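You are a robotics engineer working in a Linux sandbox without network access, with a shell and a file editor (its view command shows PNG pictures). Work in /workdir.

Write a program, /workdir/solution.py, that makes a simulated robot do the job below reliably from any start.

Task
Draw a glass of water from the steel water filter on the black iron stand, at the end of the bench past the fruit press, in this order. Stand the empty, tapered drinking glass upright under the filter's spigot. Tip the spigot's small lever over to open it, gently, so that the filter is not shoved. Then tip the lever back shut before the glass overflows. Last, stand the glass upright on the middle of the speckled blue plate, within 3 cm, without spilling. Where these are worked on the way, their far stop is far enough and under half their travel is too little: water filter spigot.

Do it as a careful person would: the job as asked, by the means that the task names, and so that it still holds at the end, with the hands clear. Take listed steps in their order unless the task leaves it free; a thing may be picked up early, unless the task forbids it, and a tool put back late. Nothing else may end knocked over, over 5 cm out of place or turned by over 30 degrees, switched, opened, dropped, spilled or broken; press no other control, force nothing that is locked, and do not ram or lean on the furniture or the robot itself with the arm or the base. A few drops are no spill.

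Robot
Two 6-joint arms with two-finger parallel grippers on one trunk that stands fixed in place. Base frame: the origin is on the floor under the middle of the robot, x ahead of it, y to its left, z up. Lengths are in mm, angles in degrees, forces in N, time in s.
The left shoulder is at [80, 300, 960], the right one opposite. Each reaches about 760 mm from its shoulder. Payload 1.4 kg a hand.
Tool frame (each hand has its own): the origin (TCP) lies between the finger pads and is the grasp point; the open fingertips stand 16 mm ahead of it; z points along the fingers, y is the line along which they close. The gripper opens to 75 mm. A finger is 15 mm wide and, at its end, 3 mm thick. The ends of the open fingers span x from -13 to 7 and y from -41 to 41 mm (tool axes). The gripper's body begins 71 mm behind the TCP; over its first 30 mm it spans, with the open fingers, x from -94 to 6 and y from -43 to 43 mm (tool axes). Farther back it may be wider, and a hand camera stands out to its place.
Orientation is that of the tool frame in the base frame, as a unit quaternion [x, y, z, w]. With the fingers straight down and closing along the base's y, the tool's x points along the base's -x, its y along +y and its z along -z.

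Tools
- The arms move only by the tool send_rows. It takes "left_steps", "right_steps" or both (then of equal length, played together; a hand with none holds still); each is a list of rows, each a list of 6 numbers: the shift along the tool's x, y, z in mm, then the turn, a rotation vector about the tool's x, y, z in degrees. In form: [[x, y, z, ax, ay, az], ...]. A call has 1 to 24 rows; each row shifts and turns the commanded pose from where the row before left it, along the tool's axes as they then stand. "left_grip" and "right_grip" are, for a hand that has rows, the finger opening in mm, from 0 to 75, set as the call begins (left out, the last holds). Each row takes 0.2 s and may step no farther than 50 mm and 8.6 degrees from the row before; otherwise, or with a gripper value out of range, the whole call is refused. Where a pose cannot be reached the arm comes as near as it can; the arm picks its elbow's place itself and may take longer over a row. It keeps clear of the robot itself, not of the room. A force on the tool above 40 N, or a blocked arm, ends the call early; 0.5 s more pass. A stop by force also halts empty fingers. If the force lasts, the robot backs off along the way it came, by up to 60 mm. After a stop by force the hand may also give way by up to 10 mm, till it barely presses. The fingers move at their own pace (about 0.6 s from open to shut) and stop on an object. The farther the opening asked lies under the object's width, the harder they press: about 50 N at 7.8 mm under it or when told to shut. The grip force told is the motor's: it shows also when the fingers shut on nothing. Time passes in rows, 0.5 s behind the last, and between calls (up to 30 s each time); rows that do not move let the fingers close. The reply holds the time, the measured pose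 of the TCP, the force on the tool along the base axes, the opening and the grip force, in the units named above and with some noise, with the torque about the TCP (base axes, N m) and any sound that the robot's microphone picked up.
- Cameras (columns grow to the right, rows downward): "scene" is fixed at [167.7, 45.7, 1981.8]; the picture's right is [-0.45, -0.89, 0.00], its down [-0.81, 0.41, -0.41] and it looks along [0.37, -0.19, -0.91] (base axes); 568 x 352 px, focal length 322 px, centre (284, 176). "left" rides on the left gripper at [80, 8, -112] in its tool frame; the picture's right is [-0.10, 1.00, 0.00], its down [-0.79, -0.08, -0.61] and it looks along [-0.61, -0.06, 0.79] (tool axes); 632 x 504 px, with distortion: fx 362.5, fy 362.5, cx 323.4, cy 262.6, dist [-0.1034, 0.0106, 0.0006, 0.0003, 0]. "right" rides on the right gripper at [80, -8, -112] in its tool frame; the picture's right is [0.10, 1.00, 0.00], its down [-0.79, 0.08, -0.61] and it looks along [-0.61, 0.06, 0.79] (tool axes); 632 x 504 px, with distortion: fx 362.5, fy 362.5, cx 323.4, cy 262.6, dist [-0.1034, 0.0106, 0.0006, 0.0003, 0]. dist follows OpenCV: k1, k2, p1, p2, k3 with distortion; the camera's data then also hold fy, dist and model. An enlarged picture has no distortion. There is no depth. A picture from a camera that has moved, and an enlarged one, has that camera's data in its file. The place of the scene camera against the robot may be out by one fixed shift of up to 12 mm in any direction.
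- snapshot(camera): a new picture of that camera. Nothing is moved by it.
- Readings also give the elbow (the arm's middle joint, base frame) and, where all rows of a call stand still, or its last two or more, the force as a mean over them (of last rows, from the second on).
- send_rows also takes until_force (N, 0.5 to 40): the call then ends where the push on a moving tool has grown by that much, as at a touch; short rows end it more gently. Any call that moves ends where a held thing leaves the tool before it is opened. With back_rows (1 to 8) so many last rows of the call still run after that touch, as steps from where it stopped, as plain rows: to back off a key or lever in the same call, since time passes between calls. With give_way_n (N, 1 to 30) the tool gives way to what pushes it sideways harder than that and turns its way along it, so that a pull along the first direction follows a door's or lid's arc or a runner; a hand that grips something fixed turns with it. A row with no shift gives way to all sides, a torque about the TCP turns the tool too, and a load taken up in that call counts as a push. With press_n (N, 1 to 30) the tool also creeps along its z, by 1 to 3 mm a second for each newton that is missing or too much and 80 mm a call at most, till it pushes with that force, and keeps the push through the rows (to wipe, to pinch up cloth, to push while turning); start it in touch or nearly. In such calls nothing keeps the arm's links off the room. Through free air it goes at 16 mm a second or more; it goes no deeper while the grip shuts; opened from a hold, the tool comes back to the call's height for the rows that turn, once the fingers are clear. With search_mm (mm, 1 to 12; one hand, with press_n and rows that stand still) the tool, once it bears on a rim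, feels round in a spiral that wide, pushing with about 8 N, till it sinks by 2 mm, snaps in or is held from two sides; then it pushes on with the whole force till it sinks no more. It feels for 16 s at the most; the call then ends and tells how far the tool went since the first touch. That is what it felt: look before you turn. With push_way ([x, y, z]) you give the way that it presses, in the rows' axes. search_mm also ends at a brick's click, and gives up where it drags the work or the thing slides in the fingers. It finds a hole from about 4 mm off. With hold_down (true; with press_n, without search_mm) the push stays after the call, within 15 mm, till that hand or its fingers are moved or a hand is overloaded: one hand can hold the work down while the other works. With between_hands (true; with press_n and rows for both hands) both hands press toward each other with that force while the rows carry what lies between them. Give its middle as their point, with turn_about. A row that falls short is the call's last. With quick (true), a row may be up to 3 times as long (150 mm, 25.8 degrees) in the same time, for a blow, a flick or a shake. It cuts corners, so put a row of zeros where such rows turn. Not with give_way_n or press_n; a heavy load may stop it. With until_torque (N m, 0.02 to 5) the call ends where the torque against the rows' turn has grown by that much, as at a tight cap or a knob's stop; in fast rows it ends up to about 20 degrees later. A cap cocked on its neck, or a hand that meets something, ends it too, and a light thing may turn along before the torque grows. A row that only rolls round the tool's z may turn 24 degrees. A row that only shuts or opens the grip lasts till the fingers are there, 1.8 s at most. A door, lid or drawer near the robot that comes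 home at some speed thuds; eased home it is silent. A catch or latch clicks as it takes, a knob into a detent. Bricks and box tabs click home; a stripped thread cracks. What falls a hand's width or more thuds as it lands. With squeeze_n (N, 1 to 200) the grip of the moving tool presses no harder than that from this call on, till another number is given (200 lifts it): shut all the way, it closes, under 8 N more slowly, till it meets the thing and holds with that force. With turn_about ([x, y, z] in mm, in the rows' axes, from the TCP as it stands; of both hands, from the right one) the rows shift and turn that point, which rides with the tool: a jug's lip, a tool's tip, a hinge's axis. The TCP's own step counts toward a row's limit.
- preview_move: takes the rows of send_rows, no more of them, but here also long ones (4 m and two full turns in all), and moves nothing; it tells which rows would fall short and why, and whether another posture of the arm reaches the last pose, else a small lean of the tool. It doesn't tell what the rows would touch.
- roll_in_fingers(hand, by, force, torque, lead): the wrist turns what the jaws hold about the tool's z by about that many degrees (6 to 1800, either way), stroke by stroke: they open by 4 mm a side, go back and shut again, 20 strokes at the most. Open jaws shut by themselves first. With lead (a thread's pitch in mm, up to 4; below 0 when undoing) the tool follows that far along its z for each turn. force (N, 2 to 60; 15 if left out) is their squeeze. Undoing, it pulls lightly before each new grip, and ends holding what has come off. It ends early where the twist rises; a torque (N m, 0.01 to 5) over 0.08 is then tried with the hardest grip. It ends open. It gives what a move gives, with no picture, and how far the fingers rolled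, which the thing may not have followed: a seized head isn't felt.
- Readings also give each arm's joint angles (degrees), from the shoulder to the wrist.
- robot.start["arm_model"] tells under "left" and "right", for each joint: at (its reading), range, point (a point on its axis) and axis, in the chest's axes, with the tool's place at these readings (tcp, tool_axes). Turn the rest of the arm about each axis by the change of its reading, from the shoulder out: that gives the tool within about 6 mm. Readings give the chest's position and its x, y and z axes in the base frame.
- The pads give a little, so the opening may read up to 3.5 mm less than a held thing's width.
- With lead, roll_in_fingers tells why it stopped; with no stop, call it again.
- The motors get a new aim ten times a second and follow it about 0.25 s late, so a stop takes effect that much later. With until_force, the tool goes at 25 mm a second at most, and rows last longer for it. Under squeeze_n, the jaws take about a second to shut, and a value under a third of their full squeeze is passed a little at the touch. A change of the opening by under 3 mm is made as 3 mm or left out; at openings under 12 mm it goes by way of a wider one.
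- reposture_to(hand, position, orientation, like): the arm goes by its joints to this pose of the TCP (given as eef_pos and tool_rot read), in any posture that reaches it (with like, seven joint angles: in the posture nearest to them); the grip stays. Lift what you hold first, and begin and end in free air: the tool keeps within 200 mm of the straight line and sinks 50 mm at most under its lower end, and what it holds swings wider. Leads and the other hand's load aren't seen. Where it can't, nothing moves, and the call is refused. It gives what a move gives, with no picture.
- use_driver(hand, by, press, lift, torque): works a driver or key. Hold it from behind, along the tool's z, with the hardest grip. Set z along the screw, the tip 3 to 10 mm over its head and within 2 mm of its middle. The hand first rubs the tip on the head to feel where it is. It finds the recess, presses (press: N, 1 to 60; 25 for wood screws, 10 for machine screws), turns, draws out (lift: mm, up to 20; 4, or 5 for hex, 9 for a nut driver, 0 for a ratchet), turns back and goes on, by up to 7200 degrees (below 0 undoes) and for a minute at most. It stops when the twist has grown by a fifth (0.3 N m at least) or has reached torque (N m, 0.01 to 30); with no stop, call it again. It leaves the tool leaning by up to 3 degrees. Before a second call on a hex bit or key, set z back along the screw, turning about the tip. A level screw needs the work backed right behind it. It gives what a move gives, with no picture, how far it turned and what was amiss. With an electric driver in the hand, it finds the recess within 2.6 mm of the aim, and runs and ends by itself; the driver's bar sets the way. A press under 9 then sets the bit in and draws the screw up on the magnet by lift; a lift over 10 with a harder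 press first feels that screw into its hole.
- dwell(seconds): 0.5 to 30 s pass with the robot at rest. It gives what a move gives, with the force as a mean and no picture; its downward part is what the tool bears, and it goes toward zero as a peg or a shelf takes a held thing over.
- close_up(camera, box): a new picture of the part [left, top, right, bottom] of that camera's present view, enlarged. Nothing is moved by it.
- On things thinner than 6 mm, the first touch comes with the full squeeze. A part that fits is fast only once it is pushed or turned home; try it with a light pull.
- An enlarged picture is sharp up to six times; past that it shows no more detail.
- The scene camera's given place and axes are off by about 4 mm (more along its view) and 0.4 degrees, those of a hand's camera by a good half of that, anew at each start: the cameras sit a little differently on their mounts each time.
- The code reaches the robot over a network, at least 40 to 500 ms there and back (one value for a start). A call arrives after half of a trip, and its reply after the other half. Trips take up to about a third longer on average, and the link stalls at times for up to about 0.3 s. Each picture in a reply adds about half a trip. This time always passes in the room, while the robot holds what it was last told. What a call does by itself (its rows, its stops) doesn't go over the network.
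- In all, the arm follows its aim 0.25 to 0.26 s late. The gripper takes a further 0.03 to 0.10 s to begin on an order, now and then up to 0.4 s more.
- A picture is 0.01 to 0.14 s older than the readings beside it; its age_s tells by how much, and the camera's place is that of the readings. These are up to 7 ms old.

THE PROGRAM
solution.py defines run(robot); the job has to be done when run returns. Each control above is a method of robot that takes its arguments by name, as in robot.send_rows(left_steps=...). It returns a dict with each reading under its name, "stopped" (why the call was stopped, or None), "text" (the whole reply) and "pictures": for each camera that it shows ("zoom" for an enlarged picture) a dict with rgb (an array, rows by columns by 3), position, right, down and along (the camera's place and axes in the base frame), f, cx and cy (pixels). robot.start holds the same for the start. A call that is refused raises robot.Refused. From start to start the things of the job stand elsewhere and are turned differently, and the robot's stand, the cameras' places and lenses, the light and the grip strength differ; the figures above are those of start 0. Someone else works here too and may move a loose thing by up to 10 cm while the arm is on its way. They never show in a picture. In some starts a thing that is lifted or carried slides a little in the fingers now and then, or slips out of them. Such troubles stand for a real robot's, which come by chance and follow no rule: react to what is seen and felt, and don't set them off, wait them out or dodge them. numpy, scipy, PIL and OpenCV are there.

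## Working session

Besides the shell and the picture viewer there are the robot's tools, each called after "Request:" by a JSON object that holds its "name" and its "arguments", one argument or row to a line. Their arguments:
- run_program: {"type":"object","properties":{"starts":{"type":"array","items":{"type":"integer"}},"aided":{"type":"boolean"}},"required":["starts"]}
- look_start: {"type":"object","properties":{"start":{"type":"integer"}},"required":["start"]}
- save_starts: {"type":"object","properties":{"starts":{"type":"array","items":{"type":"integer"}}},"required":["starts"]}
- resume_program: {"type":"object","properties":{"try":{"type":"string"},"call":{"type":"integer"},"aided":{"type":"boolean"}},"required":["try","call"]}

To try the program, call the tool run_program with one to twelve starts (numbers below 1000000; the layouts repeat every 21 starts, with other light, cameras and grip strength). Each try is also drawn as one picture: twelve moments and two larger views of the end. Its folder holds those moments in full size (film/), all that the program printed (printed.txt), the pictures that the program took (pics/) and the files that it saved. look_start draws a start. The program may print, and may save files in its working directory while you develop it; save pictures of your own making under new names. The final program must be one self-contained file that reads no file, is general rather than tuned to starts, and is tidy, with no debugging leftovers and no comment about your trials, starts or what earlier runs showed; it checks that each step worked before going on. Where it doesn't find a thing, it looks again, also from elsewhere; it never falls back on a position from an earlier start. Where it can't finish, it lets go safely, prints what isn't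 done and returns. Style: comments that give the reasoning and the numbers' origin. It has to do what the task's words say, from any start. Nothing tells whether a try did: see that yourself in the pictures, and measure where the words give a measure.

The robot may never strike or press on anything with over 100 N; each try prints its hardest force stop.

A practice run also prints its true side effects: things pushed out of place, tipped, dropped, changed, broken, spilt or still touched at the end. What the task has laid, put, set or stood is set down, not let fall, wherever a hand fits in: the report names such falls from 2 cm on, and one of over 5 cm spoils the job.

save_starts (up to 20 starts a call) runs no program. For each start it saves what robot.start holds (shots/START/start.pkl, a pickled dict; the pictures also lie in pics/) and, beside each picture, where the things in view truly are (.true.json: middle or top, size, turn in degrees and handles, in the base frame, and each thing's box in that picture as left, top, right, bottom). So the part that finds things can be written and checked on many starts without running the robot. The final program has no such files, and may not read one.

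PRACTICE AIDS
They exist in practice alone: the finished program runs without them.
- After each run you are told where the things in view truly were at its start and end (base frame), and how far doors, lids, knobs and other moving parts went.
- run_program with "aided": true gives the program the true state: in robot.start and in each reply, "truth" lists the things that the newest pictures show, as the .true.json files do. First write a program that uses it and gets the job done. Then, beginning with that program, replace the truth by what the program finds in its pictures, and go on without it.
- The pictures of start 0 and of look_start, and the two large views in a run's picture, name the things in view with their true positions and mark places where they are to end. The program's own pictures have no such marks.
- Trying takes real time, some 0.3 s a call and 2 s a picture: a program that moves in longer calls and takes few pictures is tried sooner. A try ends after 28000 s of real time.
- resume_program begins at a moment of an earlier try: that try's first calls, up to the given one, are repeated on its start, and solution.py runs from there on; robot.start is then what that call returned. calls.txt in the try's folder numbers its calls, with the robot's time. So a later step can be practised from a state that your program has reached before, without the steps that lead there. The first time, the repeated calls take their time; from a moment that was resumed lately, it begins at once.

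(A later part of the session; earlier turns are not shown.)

```bash
cd /workdir; ls; ls runs | tail -20; wc -l src/*.py; cat dev/build.sh
```

```text
__pycache__
dev
old
pics
runs
shots
solution.py
src
start0
v
015_start21
015_start3
016_start1
016_start3
016_start5
017_start1
017_start3
017_start5
018_start5
019_start0
019_start17
019_start2
019_start4
019_start6
019_start7
020_start17
020_start2
021_start0
021_start2
021_start4
   80 src/10_geometry.py
  225 src/20_vision.py
  101 src/30_shapes.py
   56 src/35_camera.py
  271 src/40_arm.py
   31 src/50_gauge.py
  509 src/60_job.py
 1273 total
cd /workdir; cat src/[1-9]*.py dev/logger.py > solution.py; python -m py_compile solution.py
```

```bash
cd /workdir; cat src/10_geometry.py src/20_vision.py src/30_shapes.py
```

```text
import time
from itertools import chain

import cv2
import numpy as np
from scipy.ndimage import gaussian_filter1d
from scipy.spatial.transform import Rotation

UP = np.array([0.0, 0.0, 1.0])


class Trouble(Exception):
    """A step that cannot be finished; the text says what went wrong."""


class Stopped(Trouble):
    """A move that ended early: a knock, a slip, or a pose out of reach."""


# ---------------------------------------------------------------- geometry

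def turn(vector):
    """The rotation matrix of a rotation vector in degrees."""
    return Rotation.from_rotvec(np.radians(vector)).as_matrix()


def turn_vector(matrix):
    """The rotation vector, in degrees, of a rotation matrix."""
    return np.degrees(Rotation.from_matrix(matrix).as_rotvec())


def level(yaw):
    """The level unit vector with this heading."""
    return np.array([np.cos(np.radians(yaw)), np.sin(np.radians(yaw)), 0.0])


def heading(vector):
    return np.degrees(np.arctan2(vector[1], vector[0]))


def apart(one, other):
    """The distance between two places, seen from above."""
    return np.hypot(one[0] - other[0], one[1] - other[1])


def attitude(yaw, pitch):
    """Tool axes for fingers that head along yaw, dip by pitch and close level.

    The camera then hangs below the hand: the wrist cannot roll it on top.
    """
    along = level(yaw) * np.cos(np.radians(pitch)) - UP * np.sin(np.radians(pitch))
    across = level(yaw + 90)
    return np.column_stack([np.cross(across, along), across, along])


def grid(*axes):
    """All combinations of the given values, one to a row."""
    return np.stack(np.meshgrid(*axes, indexing="ij"), -1).reshape(-1, len(axes))


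def span(half, step):
    """Values from about -half to half, with 0 among them."""
    count = int(round(half / step))
    return step * np.arange(-count, count + 1.0)


def ring(radius, height, count=48):
    angle = np.arange(count) * 2 * np.pi / count
    return np.column_stack([radius * np.cos(angle), radius * np.sin(angle), np.full(count, float(height))])


def rounded_box(low, high, radius):
    """Points whose convex hull is a box with rounded edges."""
    corners = grid(*zip(np.add(low, radius), np.subtract(high, radius)))
    outward = np.sign(corners - np.add(low, high) / 2)
    fan = grid((0, 1), (0, 1), (0, 1))[1:]
    fan = fan / np.linalg.norm(fan, axis=1, keepdims=True)
    return (corners[:, None] + radius * outward[:, None] * fan).reshape(-1, 3)


# ---------------------------------------------------------------- pictures

class View:
    """A picture, its camera, and the colour cues that set the things apart.

    The cues are logarithms and only their steps across an outline count, so
    brightness and colour cast drop out.
    """

    def __init__(self, picture, shift=0.0):
        self.rgb = picture["rgb"].astype(np.float32)
        self.origin = np.array(picture["position"], float) + shift
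        self.axes = np.array([picture[key] for key in ("right", "down", "along")], float)
        self.focal = np.array([picture["f"], picture.get("fy") or picture["f"]], float)
        self.centre = np.array([picture["cx"], picture["cy"]], float) - 0.5
        lens = picture.get("dist")
        self.lens = None if lens is None else np.array(lens, float)
        self.size = np.array(self.rgb.shape[1::-1])
        self.clear = np.ones(self.rgb.shape[:2], np.float32)
        self.cues = {}

    def project(self, points):
        local = (np.asarray(points, float) - self.origin) @ self.axes.T
        flat = np.clip(local[..., :2] / np.maximum(local[..., 2:], 1.0), -1.6, 1.6)
        if self.lens is not None:
            k1, k2, p1, p2, k3 = self.lens
            x, y = flat[..., 0], flat[..., 1]
            r2 = x * x + y * y
            gain = 1 + r2 * (k1 + r2 * (k2 + r2 * k3))
            flat = np.stack([x * gain + 2 * p1 * x * y + p2 * (r2 + 2 * x * x),
                             y * gain + 2 * p2 * x * y + p1 * (r2 + 2 * y * y)], -1)
        return self.centre + self.focal * flat

    def scale(self, point):
        """Pixels to the millimetre at this point."""
        return self.focal[0] / max((point - self.origin) @ self.axes[2], 1.0)

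    def hide(self, points):
        """Leave out the part of the picture that this convex body covers."""
        hull = cv2.convexHull(np.round(self.project(points)).astype(np.int32))
        cv2.fillConvexPoly(self.clear, hull, 0.0)

    def cue(self, name, blur):
        """The cue as a picture, blurred by so many pixels."""
        key = name, round(max(blur, 0.5), 1)
        if key not in self.cues:
            # The added grey levels keep the grain of dark pixels from swelling.
            red, green, blue = np.log(cv2.GaussianBlur(self.rgb, (0, 0), key[1]) + 12).transpose(2, 0, 1)
            self.cues[key] = {"teal": green - np.maximum(red, blue), "blue": blue - red,
                              "dark": -np.log(np.exp(red) + np.exp(green))}[name]
        return self.cues[key]

    @staticmethod
    def read(image, pixels):
        """The image's values at these pixels, 0 outside it."""
        maps = pixels.reshape(-1, pixels.shape[-2], 2).astype(np.float32)
        return cv2.remap(image, maps, None, cv2.INTER_LINEAR).reshape(pixels.shape[:-1])


class Shape:
    """A thing as convex parts, found in pictures by the outline that they make.

    A state is [x, y, z, turn about x, y, z (degrees)], then any joint angle.
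    """

    cue = "dark"   # the cue, which is higher inside the outline than outside
    step = 0.3     # a step of the cue that counts in full
    solid = True   # whether the parts hide each other
    middle = 0.0   # the height of its middle over its origin
    size = 100.0   # its greatest extent
    pitch = 1.0    # the step in which it is sought from near by; a fit closes a gap of twice that
    play = (0,)    # degrees by which its heading and its joint may differ from a guess
    enough = 0.7   # the share of the outline that has to show; chance edges give under half

    def parts(self, state):
        raise NotImplementedError

    def points(self, state):
        return np.vstack(self.parts(state)) @ turn(state[3:6]).T + state[:3]

    def loops(self, view, state, pixels):
        """The vertex numbers along each outline, with the inside to the right."""
        first = 0
        for part in self.parts(state):
            hull = cv2.convexHull(pixels[first:first + len(part)].astype(np.float32), returnPoints=False)
            yield first + np.append(hull, hull[0])
            first += len(part)

    def outline(self, view, state, count):
        """About `count` even samples of the outline.

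        Gives each one's weights over the vertices, and its outward normal in the picture.
        """
        pixels = view.project(self.points(state))
        loops = list(self.loops(view, state, pixels))
        sides = [np.diff(pixels[loop], axis=0) for loop in loops]
        lengths = [np.linalg.norm(side, axis=1) + 1e-9 for side in sides]
        spacing = sum(length.sum() for length in lengths) / count
        weights, normals = [], []
        for loop, side, length in zip(loops, sides, lengths):
            ends = np.cumsum(length)
            for at in np.arange(spacing / 2, ends[-1], spacing):
                k = np.searchsorted(ends, at)
                weight = np.zeros(len(pixels))
                weight[loop[k]] = (ends[k] - at) / length[k]
                weight[loop[k + 1]] += 1 - weight[loop[k]]
                normal = np.array([side[k, 1], -side[k, 0]]) / length[k]
                beside = tuple(weight @ pixels + normal * 1.5 * view.scale(state[:3]))
                if not (self.solid and any(cv2.pointPolygonTest(pixels[other].astype(np.float32), beside, False) > 0
                                           for other in loops if other is not loop)):
                    weights.append(weight)
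                    normals.append(normal)
        return np.array(weights).reshape(-1, len(pixels)), np.array(normals).reshape(-1, 2)

    def sweep(self, view, state, shifts, width):
        """Score the outline (-1 to 1) at each shift of the state, comparing `width` mm to both sides of it."""
        weights, normals = self.outline(view, state, 60)
        points = weights @ self.points(state)
        reach = max(width * view.scale(state[:3]), 1.2)
        image = view.cue(self.cue, reach / 2.5)
        scores = []
        for some in np.array_split(shifts, len(shifts) // 4000 + 1):
            pixels = view.project(points + some[:, None])
            inner, outer = pixels - reach * normals, pixels + reach * normals
            seen = np.minimum(view.read(view.clear, inner), view.read(view.clear, outer)) > 0.99
            rise = np.tanh((view.read(image, inner) - view.read(image, outer)) / self.step)
            # A partly hidden outline is judged by what shows, as long as most of it does.
            scores.append((rise * seen).sum(1) / np.maximum(seen.sum(1), 0.7 * max(len(points), 1)))
        return np.concatenate(scores)

    def search(self, view, state, half, pitch, count):
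        """The `count` best (score, state) on the level plane within `half` (x, y) of the state.

        The plane is swept in tiles, because the outline changes with the angle it is seen from.
        """
        cell = grid(span(60, pitch), span(60, pitch), [0.0])
        places, scores = [np.zeros((0, 3))], [np.zeros(0)]
        for tile in state[:3] + grid(span(half[0], 120), span(half[1], 120), [0.0]):
            pixel = view.project(tile + cell)
            if (tile - view.origin) @ view.axes[2] > 100 and ((pixel > 0) & (pixel < view.size)).all(1).any():
                places.append(tile + cell)
                scores.append(self.sweep(view, np.r_[tile, state[3:]], cell, 0.8 * pitch))
        places, scores, best = np.vstack(places), np.concatenate(scores), []
        while len(best) < count and scores.max(initial=0) > 0:
            k = np.argmax(scores)
            best.append((scores[k], np.r_[places[k], state[3:]]))
            scores[np.linalg.norm(places - places[k], axis=1) < 40] = 0
        return best

    def edges(self, view, state, reach):
        """The best edge within `reach` mm of each outline sample.

        Gives the samples' weights and normals, the edges' pixels and their strengths.
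        """
        weights, normals = self.outline(view, state, 160)
        pixels = view.project(weights @ self.points(state))
        scale = view.scale(state[:3])
        reach = max(reach * scale, 1.5)
        soft = max(reach / 4, 0.8)
        offsets = span(reach + 3 * soft, 0.5)
        lines = pixels[:, None] + offsets[:, None] * normals[:, None]
        image = view.cue(self.cue, 0.7)
        # Averaging a little way along the edge tames the grain.
        profile = np.mean([view.read(image, lines + k * scale * normals[:, None, ::-1] * [1, -1])
                           for k in (-1, -0.5, 0, 0.5, 1)], axis=0)
        drop = -gaussian_filter1d(profile, 2 * soft, axis=1, order=1) * 2 * np.hypot(soft, 1) * 2.5 / self.step
        peaks = (drop >= np.roll(drop, 1, 1)) & (drop > np.roll(drop, -1, 1)) & (np.abs(offsets) <= reach)
        best = np.argmax(peaks * np.tanh(drop) * np.exp(-0.5 * (offsets / reach) ** 2), axis=1)
        best, rows = np.clip(best, 1, len(offsets) - 2), np.arange(len(best))
        before, peak, after = (drop[rows, best + k] for k in (-1, 0, 1))
        between = np.clip(0.5 * (after - before) / np.maximum(2 * peak - before - after, 1e-6), -1, 1)
        seen = view.read(view.clear, lines).min(1) > 0.99
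        strength = np.clip(peak, 0, 1) * peaks[rows, best]
        found = pixels + (offsets[best] + 0.5 * between)[:, None] * normals
        return weights[seen], normals[seen], found[seen], strength[seen]

    def fit(self, view, prior, spread):
        """Pull the outline onto the picture's edges, looking less far each round.

        `spread` tells how far each number may stray from `prior`; 0 holds it.
        Gives the state and the share of the outline that has an edge on it.
        """
        state, spread = np.array(prior, float), np.array(spread, float)
        free = np.flatnonzero(spread)
        for reach in self.pitch * np.array([2, 1.6, 1.2, 0.9, 0.7, 0.5]):
            weights, normals, found, strength = self.edges(view, state, reach)
            if len(found) < 30:
                return state, 0.0
            scale = view.scale(state[:3])
            tolerance = max(reach / 3 * scale, 0.7)

            def misses(trial):
                return ((view.project(weights @ self.points(trial)) - found) * normals).sum(1) / tolerance

            slopes = np.column_stack([(misses(state + 0.05 * np.eye(len(state))[k]) - misses(state)) / 0.05
                                      for k in free])
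            for _ in range(4):
                miss = misses(state)
                trust = strength / (1 + miss ** 2) ** 2
                state[free] -= np.linalg.solve(
                    slopes.T @ (trust[:, None] * slopes) + np.diag(spread[free] ** -2),
                    slopes.T @ (trust * miss) + (state - prior)[free] / spread[free] ** 2)
        on_edge = (np.abs(misses(state)) < 2) & (strength > 0.25)
        return state, on_edge.sum() / max(len(found), 80)

    def best_fit(self, view, starts, shifts, spread):
        """The best of several fits, for a near miss can lock onto the wrong edges.

        Each start is tried at the two shifts at which its outline scores highest.
        """
        fits = []
        for start in starts:
            scores = self.sweep(view, start, shifts, self.pitch)
            for _ in range(2):
                shift = shifts[np.argmax(scores)]
                scores[np.linalg.norm(shifts - shift, axis=1) < 1.5 * self.pitch] = -1
                fits.append(self.fit(view, np.r_[start[:3] + shift, start[3:]], spread))
        return max(fits, key=lambda fit: fit[1])

    def measure(self, view, guess, slack, spread):
        """Fit a thing that lies within `slack` mm of the guess, from seven depths along the view."""
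        starts = [np.r_[guess[:3] + depth * view.axes[2], guess[3:]] for depth in span(slack, slack / 3)]
        across = grid(span(slack, self.pitch), span(slack, self.pitch), [0.0]) @ view.axes
        return self.best_fit(view, starts, across, spread)

class Fingertips(Shape):
    """The ends of the open fingers, in tool axes, as the right hand's camera sees them."""

    solid = False
    EDGE = np.array([[-24.8, 37.6, -9.5], [-5.6, 37.5, 14.5], [5.4, 37.7, 15.9], [7.0, 39.8, 14.9], [7.0, 44.3, -10.0]])

    def parts(self, state):
        return [self.EDGE, self.EDGE * [1, -1, 1]]

    def loops(self, view, state, pixels):
        return [np.arange(5), np.arange(9, 4, -1)]


class Glass(Shape):
    """The glass, with its origin in the middle of its foot.

    Each wall adds a step of teal to what lies behind it, so there are edges
    along the outline, the rim's lower arc and the inner floor's lower arc.
    """

    cue, step, solid, middle, size, pitch = "teal", 0.06, False, 57.0, 140.0, 2.0
    enough = 0.6
    HEIGHT, RIM, FOOT, WALL, FLOOR = 115.0, 35.5, 28.6, 3.0, 8.0
    WEIGHT = 2.0  # N: these sizes make 80 ml of glass, at 2.5 g each

    def radius(self, height):
        return self.FOOT + (self.RIM - self.FOOT) * height / self.HEIGHT

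    def volume(self, height):
        """The millilitres that it holds up to this height: a cone's frustum."""
        low, high = self.radius(self.FLOOR) - self.WALL, self.radius(height) - self.WALL
        return np.pi * (height - self.FLOOR) * (low ** 2 + low * high + high ** 2) / 3000

    def parts(self, state):
        return [np.vstack([ring(self.FOOT, 0), ring(self.RIM, self.HEIGHT)]),
                ring(self.RIM - self.WALL / 2, self.HEIGHT), ring(self.radius(self.FLOOR) - self.WALL, self.FLOOR)]

    def loops(self, view, state, pixels):
        outline = next(super().loops(view, state, pixels))
        eye = turn(state[3:6]).T @ (view.origin - state[:3])
        if eye[2] > 1.5 * np.hypot(*eye[:2]):  # from steeply above, the arcs merge with the outline
            return [outline]
        near = int(round(heading(eye) / 7.5)) + np.arange(-8, 9)
        rim = near if eye[2] > self.HEIGHT else near[::-1] + 24
        return [outline, 96 + rim % 48, 144 + near[::-1] % 48]

    def measure_held(self, view, state, pinch, axle):
        """Fit the glass between two pads, which press along `axle` through the point `pinch`.

        It can only have slid down, as far as its rim, or swung about that line.
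        Staying as it was is far likelier, so any other fit has to be clearly better.
        """
        spread = [3, 3, 4, 3, 3, 0]
        same = self.fit(view, state, spread)
        starts = [np.r_[pinch + turn(swing * axle) @ (state[:3] - pinch), state[3:] + swing * axle] for swing in span(20, 10)]
        other = self.best_fit(view, starts, grid(span(6, 2), span(6, 2), np.arange(-46, 1, 2)), spread)
        return other if other[1] > same[1] + 0.08 else same

    def plausible(self, view, state):
        """Unlike a mug or a full jar, the glass only tints and dims the bench a little, and evenly."""
        weights, normals = self.outline(view, state, 60)
        edge = view.project(weights @ self.points(state))
        inner = np.vstack([edge + (edge.mean(0) - edge) * share for share in (0.15, 0.3, 0.55, 0.8)])
        outer = edge + 6 * view.scale(state[:3]) * normals
        teal, blue, dark = (np.median(view.read(view.cue(cue, 0.6), inner)) - np.median(view.read(view.cue(cue, 0.6), outer))
                            for cue in ("teal", "blue", "dark"))
        spread = np.ptp(np.percentile(view.read(view.cue("blue", 0.6), inner), [15, 85]))
        return 0.03 < teal < 0.35 and 0.08 < blue < 0.6 and -0.05 < dark < 0.4 and spread < 0.25


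class Plate(Shape):
    """The plate's rim, with the origin on the bench under its middle."""

    cue, step, middle, size, pitch = "blue", 0.4, 15.0, 240.0, 3.4
    enough = 0.55
    RADIUS, HEIGHT, WELL = 112.5, 22.0, 5.0

    def parts(self, state):
        return [np.vstack([ring(self.RADIUS, self.HEIGHT, 96), ring(70, 0)])]


class Spigot(Shape):
    """The spigot: block, nozzle and lever. The origin is the lever's pivot on top of the block.

    Its x runs toward the tank. The state's last number is the lever's lean toward the tank.
    """

    middle, size, pitch, play = -7.0, 65.0, 1.5, (3, 15)
    SHUT, OPEN = -25.0, 25.0
    HEIGHT = 196.0  # of the pivot over the bench, given by the stand
    BLOCK = rounded_box((-15, -12, -22.5), (35, 12, -0.5), 1.6)
    NOZZLE = np.vstack([ring(6, -22, 20), ring(6, -35.5, 20), ring(5, -36.5, 20)]) - [3.3, 0, 0]
    LEVER = rounded_box((-3, -6, 0), (3, 6, 22), 2.3)

    def parts(self, state):
        return [self.BLOCK, self.NOZZLE, self.LEVER @ turn([0, state[6], 0]).T]


GLASS, PLATE, SPIGOT = Glass(), Plate(), Spigot()
```

```bash
cd /workdir; cat src/35_camera.py src/40_arm.py src/50_gauge.py
```

```text
# ---------------------------------------------------------------- the cameras

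class Camera:
    """What the scene camera and the hands' cameras have in common."""

    wobble = 0.4  # degrees by which its stated axes may be off

    def __init__(self, robot, name):
        self.robot, self.name = robot, name

    def view(self, picture=None):
        """A picture as a View. Without a picture, it only serves to project."""
        return View(picture or self.robot.start["pictures"][self.name])

    def look(self, point=None, size=None):
        """A new View: the whole picture, or enlarged so that `size` mm around `point` fill its height."""
        if point is None:
            return self.view(self.robot.snapshot(camera=self.name)["pictures"][self.name])
        whole = self.view()
        # Enlarging past six times adds nothing.
        half = whole.size * np.clip(size * whole.scale(point) / whole.size[1], 1 / 6, 0.98) / 2
        middle = np.clip(whole.project(point), half, whole.size - half)
        box = [int(side) for side in np.r_[middle - half, middle + half]]
        return self.view(self.robot.close_up(camera=self.name, box=box)["pictures"]["zoom"])

    def sight(self, shape, guess, slack, hidden=None):
        """The state of a thing within `slack` mm of the guess, or None if it is not seen there.

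        `hidden` holds the corners of something that stands in front of it.
        """
        view = self.look(guess[:3] + shape.middle * UP, shape.size + 2 * slack)
        if hidden is not None:
            view.hide(hidden)
        state, share = shape.measure(view, guess, slack, np.r_[slack, slack, slack, self.wobble, self.wobble, shape.play])
        return state if share >= shape.enough else None


class Overhead(Camera):
    """The scene camera. It tells where things are to a few centimetres, which the hand's camera then refines."""

    def __init__(self, robot):
        super().__init__(robot, "scene")

    def seek(self, shape, around, half):
        """The likely states of a thing within `half` (x, y) of a state, best first."""
        view = self.look()
        # The steps are about a pixel for the small things, and coarser for the plate's broad rim.
        for _, guess in shape.search(view, around, half, 8 if shape is PLATE else 3, 8 if shape is GLASS else 4):
            if shape is not GLASS:
                guess = self.sight(shape, guess, 20)
            elif not GLASS.plausible(view, guess):  # from above it is too faint to be fitted
                guess = None
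            if guess is not None:
                yield guess


# ---------------------------------------------------------------- the arms

def legs(rows):
    """Shares (0 to 1) of a way that would take so many rows at full pace, eased and split into calls."""
    # A half cosine peaks at 1.57 times its mean pace; a call has 24 rows at most.
    rows = max(1.6 * rows, 2)
    calls = int(np.ceil(rows / 24))
    ease = (1 - np.cos(np.linspace(0, np.pi, int(np.ceil(rows / calls)) + 1)[1:])) / 2
    return [(call + ease) / calls for call in range(calls)]


class Arm(Camera):
    """One arm and its camera.

    The joints are soft, so the command has to lead the place that is meant:
    aim = plan + drag + load + sag, joint by joint. Drag is friction, and follows
    the way a joint last turned. The load is the weight in the hand. Sag is the
    rest, and is learnt after each free move.
    The wrist also stands some degrees off its readings. That bias is learnt from
    how upright things seem to lean, and `place` and `axes` are corrected for it.
    """

    wobble = 3.0
    JOINTS = [0, 1, 3, 4, 5, 6]  # the third reading belongs to no joint
    # Degrees of lead that friction takes; on the low side, so that corrections do not overshoot.
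    FRICTION = np.array([0.2, 0.45, 0.45, 0.35, 0.2, 0.2])
    STIFFNESS = np.array([80, 80, 80, 10, 10, 10])  # N m per radian, from how far the joints give under a load
    MOST_SAG = 1.5  # degrees; an arm that lags by more is held up by something, and must not push on

    def __init__(self, robot, name):
        super().__init__(robot, name)
        start = robot.start
        model, chest = start["arm_model"][name], np.array(start["chest position"])
        self.zero = np.array(model["at"])[self.JOINTS]
        self.limits = np.array(model["range"])[self.JOINTS]
        self.pivots = np.array(model["point"])[self.JOINTS] + chest
        self.axles = np.array(model["axis"])[self.JOINTS]
        self.home = np.array(model["tcp"]) + chest, Rotation.from_matrix(np.array(model["tool_axes"]).T).as_matrix()
        self.bias, self.clicks = np.zeros(6), 0
        self.note(start)
        self.forget_lead()
        # The camera on its mount, in tool axes; calibrate() finds the mount's error.
        self.camera = self.shifted(start["pictures"][name], self.read, (np.zeros(3), np.eye(3)))
        self.mount = np.zeros(3)

    def note(self, reply):
        """Take in the readings of a reply."""
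        self.time, self.opening = reply["time"], reply[self.name + "_grip_width"]
        self.clicks += "click" in reply.get("text", "")
        self.read = np.array(reply[self.name + "_eef_pos"]), Rotation.from_quat(reply[self.name + "_tool_rot"]).as_matrix()
        # The model is some millimetres off, so take the angles that put its tool just where the tool is read.
        angles = np.array(reply[self.name + "_joint angles"])[self.JOINTS]
        solved = self.solve(*self.read, angles)
        self.angles = (angles if solved is None else solved) + self.bias
        self.place, self.axes, _ = self.forward(self.angles)

    def forget_lead(self):
        """Start afresh from a command that lies where the tool is, as it does after a stop."""
        self.aim, self.drag, self.sag = self.read, np.zeros(6), np.zeros(6)
        self.relax()

    def relax(self):
        """Mean to stay where the tool is, with nothing to bear."""
        self.plan, self.load = self.angles, 0.0

    def forward(self, angles):
        """The tool's place and axes at these joint angles, and their slopes per degree."""
        rotation, offset, pivots, axles = np.eye(3), np.zeros(3), [], []
        for pivot, axle, joint in zip(self.pivots, self.axles, turn(self.axles * (angles - self.zero)[:, None])):
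            pivots.append(rotation @ pivot + offset)
            axles.append(rotation @ axle)
            offset = offset + rotation @ (pivot - joint @ pivot)
            rotation = rotation @ joint
        place = rotation @ self.home[0] + offset
        slopes = np.vstack([np.radians(np.cross(axles, place - np.array(pivots))).T, np.array(axles).T])
        return place, rotation @ self.home[1], slopes

    def solve(self, place, axes, near=None):
        """Joint angles within their limits that reach this pose, or None."""
        angles = self.angles if near is None else near
        for _ in range(40):
            now, now_axes, slopes = self.forward(angles)
            error = np.r_[place - now, turn_vector(axes @ now_axes.T)]
            if np.abs(error).max() < 0.02:
                return angles
            change = np.linalg.solve(slopes.T @ slopes + 1e-3 * np.eye(6), slopes.T @ error)
            angles = np.clip(angles + change * min(1, 20 / np.abs(change).max()), *self.limits.T)
        return None

    def radial(self, place):
        """The heading from the shoulder to a place: the one in which the arm reaches farthest."""
        return heading(place[:3] - self.pivots[0])

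    def follow(self, path, free=True, grip=None, load=None, **options):
        """Send the joints along a path, a row to each posture. `free` says that nothing is touched.

        A new `load` (N) is taken up evenly on the way. Raises Stopped if the call ends early.
        """
        rows = []
        for angles, self.load in zip(path, np.linspace(self.load, self.load if load is None else load, len(path) + 1)[1:]):
            self.drag = np.clip(self.drag + 4 * (angles - self.plan), -self.FRICTION, self.FRICTION)
            levers = np.degrees(self.forward(angles)[2][2]) / 1000
            lead = self.drag + self.sag + np.degrees(self.load * levers / self.STIFFNESS)
            (place, axes), (goal, goal_axes, _) = self.aim, self.forward(angles + lead - self.bias)
            row = np.r_[axes.T @ (goal - place), turn_vector(axes.T @ goal_axes)]
            # A row may have 50 mm and 8.6 degrees; the next one makes up for what is cut off.
            row /= max(1, np.linalg.norm(row[:3]) / 49, np.linalg.norm(row[3:]) / 8.5)
            self.plan, self.aim = angles, (place + axes @ row[:3], axes @ turn(row[3:]))
            rows.append(row.tolist())
        if grip is not None:
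            options[self.name + "_grip"] = float(grip)
        reply = self.robot.send_rows(**{self.name + "_steps": rows}, **options)
        self.note(reply)
        if reply["stopped"] or "out of reach" in reply["text"]:
            self.forget_lead()
            raise Stopped(reply["stopped"] or "a pose is out of reach")
        if free:
            self.sag = np.clip(self.sag + self.plan - self.angles, -self.MOST_SAG, self.MOST_SAG)
            self.plan = self.angles

    def trace(self, pose, rows, **options):
        """Follow pose(t) for t from 0 to 1, which would take so many rows at full pace."""
        path = [self.plan]
        for t in np.concatenate(legs(rows)):
            path.append(self.solve(*pose(t), path[-1]))
            if path[-1] is None:
                raise Stopped("a pose is out of reach")
        for leg in np.split(np.array(path[1:]), len(legs(rows))):
            self.follow(leg, **options)

    def move(self, place, axes=None, stride=30.0, **options):
        """Go straight to a pose, at most `stride` mm and 6 degrees a row; the lead has to fit in a row too."""
        start, start_axes, _ = self.forward(self.plan)
        twist = np.zeros(3) if axes is None else turn_vector(axes @ start_axes.T)
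        self.trace(lambda t: (start + (place - start) * t, turn(twist * t) @ start_axes),
                   max(np.linalg.norm(place - start) / stride, np.linalg.norm(twist) / 6), **options)

    def reach(self, place, axes, stride, tolerance):
        """Go straight to a pose, and correct until the reading is within `tolerance` mm of it."""
        for _ in range(5):
            self.move(place, axes, stride)
            if np.linalg.norm(place - self.place) < tolerance:
                break

    def swing(self, place, axes):
        """Go through free air by turning the joints evenly, which keeps them inside their limits."""
        start, goal = self.plan, self.solve(place, axes)
        if goal is None:
            raise Stopped("a pose is out of reach")
        rates = [self.forward(start + (goal - start) * t)[2] @ (goal - start) for t in np.linspace(0, 1, 7)]
        for leg in legs(max(max(np.linalg.norm(rate[:3]) / 38, np.linalg.norm(rate[3:]) / 6) for rate in rates)):
            self.follow([start + (goal - start) * t for t in leg])

    def rise(self, height):
        """Go straight up to a height. A hand that hangs down tips outward meanwhile, to spare the wrist's limit."""
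        if self.place[2] < height:
            tip = -35 * level(self.radial(self.place) + 90) * (self.axes[2, 2] < -0.95)
            self.move(np.r_[self.place[:2], height], turn(tip) @ self.axes)

    def grip(self, opening, squeeze=200):
        """Set the fingers and wait until they are there."""
        self.follow([self.plan], free=False, grip=opening, squeeze_n=squeeze)

    def bear(self, load):
        """Take up a weight (N) on the spot, or hand it over to what lies under it."""
        if abs(load - self.load) > 0.01:
            self.follow([self.plan] * 5, free=False, load=load)

    def pause(self, seconds):
        self.note(self.robot.dwell(seconds=seconds))

    @staticmethod
    def shifted(picture, old, new):
        """A picture's camera data, carried along from one pose (place, axes) of the tool to another."""
        rotation = new[1] @ old[1].T
        return dict(picture, position=new[0] + rotation @ (np.array(picture["position"]) - old[0]),
                    **{key: rotation @ picture[key] for key in ("right", "down", "along")})

    def calibrate(self):
        """Find the camera's mount error from where the first picture shows the open fingertips."""
        view, tips = View(self.camera), Fingertips()
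        shifts = grid(span(6, 1.2), span(6, 1.2), span(15, 2.5)) @ view.axes
        state = np.r_[shifts[np.argmax(tips.sweep(view, np.zeros(6), shifts, 1.0))], 0, 0, 0]
        state, share = tips.fit(view, state, [4, 4, 4, 0, 0, 0.2])
        if share > tips.enough:
            self.mount = -state[:3]

    def view(self, picture=None):
        """A picture of this hand's camera as a View, with the hand itself left out."""
        taken_at = self.read if picture else (np.zeros(3), np.eye(3))
        view = View(self.shifted(picture or self.camera, taken_at, (self.place, self.axes)), self.axes @ self.mount)
        # The gripper's parts in tool axes, with a millimetre or two to spare.
        finger = np.array([[8, -0.5, 17], [-7, -0.5, 16], [-26, -0.5, -9], [-80, -0.5, -70], [8, -0.5, -70],
                           [8, 4, 16], [8, 23, -56], [8, 23, -70]]) + [0, self.opening / 2, 0]
        rack = grid((-20, 8), np.array([-23, 35]) - self.opening / 2, (-61, -70))
        rail = grid((-94, 7), (-50, 50), (-70, -90))
        for part in (finger, finger * [1, -1, 1], rack, rail):
            view.hide(self.place + part @ self.axes.T)
        return view

    def sight_standing(self, shape, guess, slack):
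        """Sight a thing that stands upright, and put its seeming lean down to the wrist's bias."""
        state = self.sight(shape, np.r_[guess[:3], 0, 0, guess[5:]], slack)
        if state is None:
            return None
        place, axes, slopes = self.forward(self.angles)
        change = np.r_[0, 0, 0, -np.linalg.pinv(slopes[3:5, 3:]) @ state[3:5]]
        self.bias, self.angles, self.plan = self.bias + change, self.angles + change, self.plan + change
        self.place, self.axes, _ = self.forward(self.angles)
        return np.r_[self.place + self.axes @ axes.T @ (state[:3] - place), 0, 0, state[5:]]

    def seek(self, shape, around, half):
        """The state of a standing thing within `half` (x, y) of a state, or None.

        Three heights are tried, for the hand's own height is not sure.
        """
        view = self.look()
        found = [hit for rise in (0, -20, 20) for hit in shape.search(view, around + rise * np.eye(len(around))[2], half, 5, 2)]
        for _, guess in sorted(found, key=lambda hit: -hit[0])[:4]:
            state = self.sight_standing(shape, guess, 25)
            if state is not None:
                return state
        return None


class Hold:
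    """How the glass sits in the fingers: its axis runs through a point between the pads."""

    def __init__(self, hand, glass):
        self.hand, self.opening = hand, hand.opening
        self.height = hand.place[2] - glass[2]  # of that point over the glass's foot
        self.point = hand.axes.T @ (glass[:3] + self.height * UP - hand.place)
        self.axis = hand.axes.T @ UP
        self.first = self.height, self.axis

    def glass(self):
        """The glass's state, wherever the hand now is."""
        hand = self.hand
        lean = np.degrees(np.cross(UP, hand.axes @ self.axis))
        return np.r_[hand.place + hand.axes @ (self.point - self.height * self.axis), lean]

    def pose(self, foot, twist=0.0):
        """The pose that holds the glass upright with its foot at this place, turned by `twist` degrees."""
        axes = turn(twist * UP) @ turn(-self.glass()[3:]) @ self.hand.axes
        return foot - axes @ (self.point - self.height * self.axis), axes

    def check(self):
        """Take note of how the glass sits now. Tells whether it is in the fingers at all."""
        hand = self.hand
        # It is 57 mm wide at its foot and 71 at its rim, and the pads give by up to 3.5.
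        if not 53 < hand.opening < 73:
            return False
        pinch = hand.place + hand.axes @ self.point
        state, share = GLASS.measure_held(hand.look(), self.glass(), pinch, hand.axes[:, 1])
        if share >= GLASS.enough:
            # The picture tells its depth poorly, but the pads fix that.
            axis = turn(state[3:6]) @ UP
            self.height, self.axis = (pinch - state[:3]) @ axis, hand.axes.T @ axis
            self.point[1] = (state[:3] + self.height * axis - hand.place) @ hand.axes[:, 1]
        elif hand.opening > self.opening + 0.7:
            # Unseen, a slide still shows: the taper wedges the fingers apart.
            self.height += (hand.opening - self.opening) * GLASS.HEIGHT / (2 * (GLASS.RIM - GLASS.FOOT))
        self.opening = hand.opening
        return True

    def slid(self):
        """Whether it has moved in the fingers by 8 mm or 8 degrees, which is more than the pads give."""
        height, axis = self.first
        return self.height - height > 8 or self.axis @ axis < np.cos(np.radians(8))


# ---------------------------------------------------------------- the water

class Gauge:
    """Reads the water in the glass from the side, through a camera that stands still.

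    Water makes the glass paler up to its surface. Taking off the picture of the
    empty glass removes the background, and a step along the height is not
    upset by a change of exposure.
    """

    HEIGHTS = np.arange(Glass.FLOOR, Glass.HEIGHT - 1)
    WINDOW = 8      # mm that are compared below and above the surface
    LEAST = 0.06    # water gives a step of over 0.1 in log brightness, a moving shadow about a third of that

    def __init__(self, camera, glass):
        self.camera, self.glass = camera, glass
        self.empty = self.profile()

    def profile(self):
        """The brightness up the middle of the glass. The median drops glints."""
        view = self.camera.look(self.glass[:3] + GLASS.middle * UP, 1.3 * GLASS.size)
        across = np.outer(span(18, 1.5), level(heading(self.glass[:3] - view.origin) + 90))
        points = self.glass[:3] + (self.HEIGHTS[:, None, None] * UP + across) @ turn(self.glass[3:6]).T
        return -np.median(view.read(view.cue("dark", 1.0), view.project(points)), axis=1)

    def read(self):
        """The millilitres in the glass, or 0 if no surface shows."""
        steps = np.convolve(self.profile() - self.empty, np.repeat([-1, 1], self.WINDOW), "valid") / self.WINDOW
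        return GLASS.volume(self.HEIGHTS[np.argmax(steps) + self.WINDOW]) if steps.max() > self.LEAST else 0.0
```

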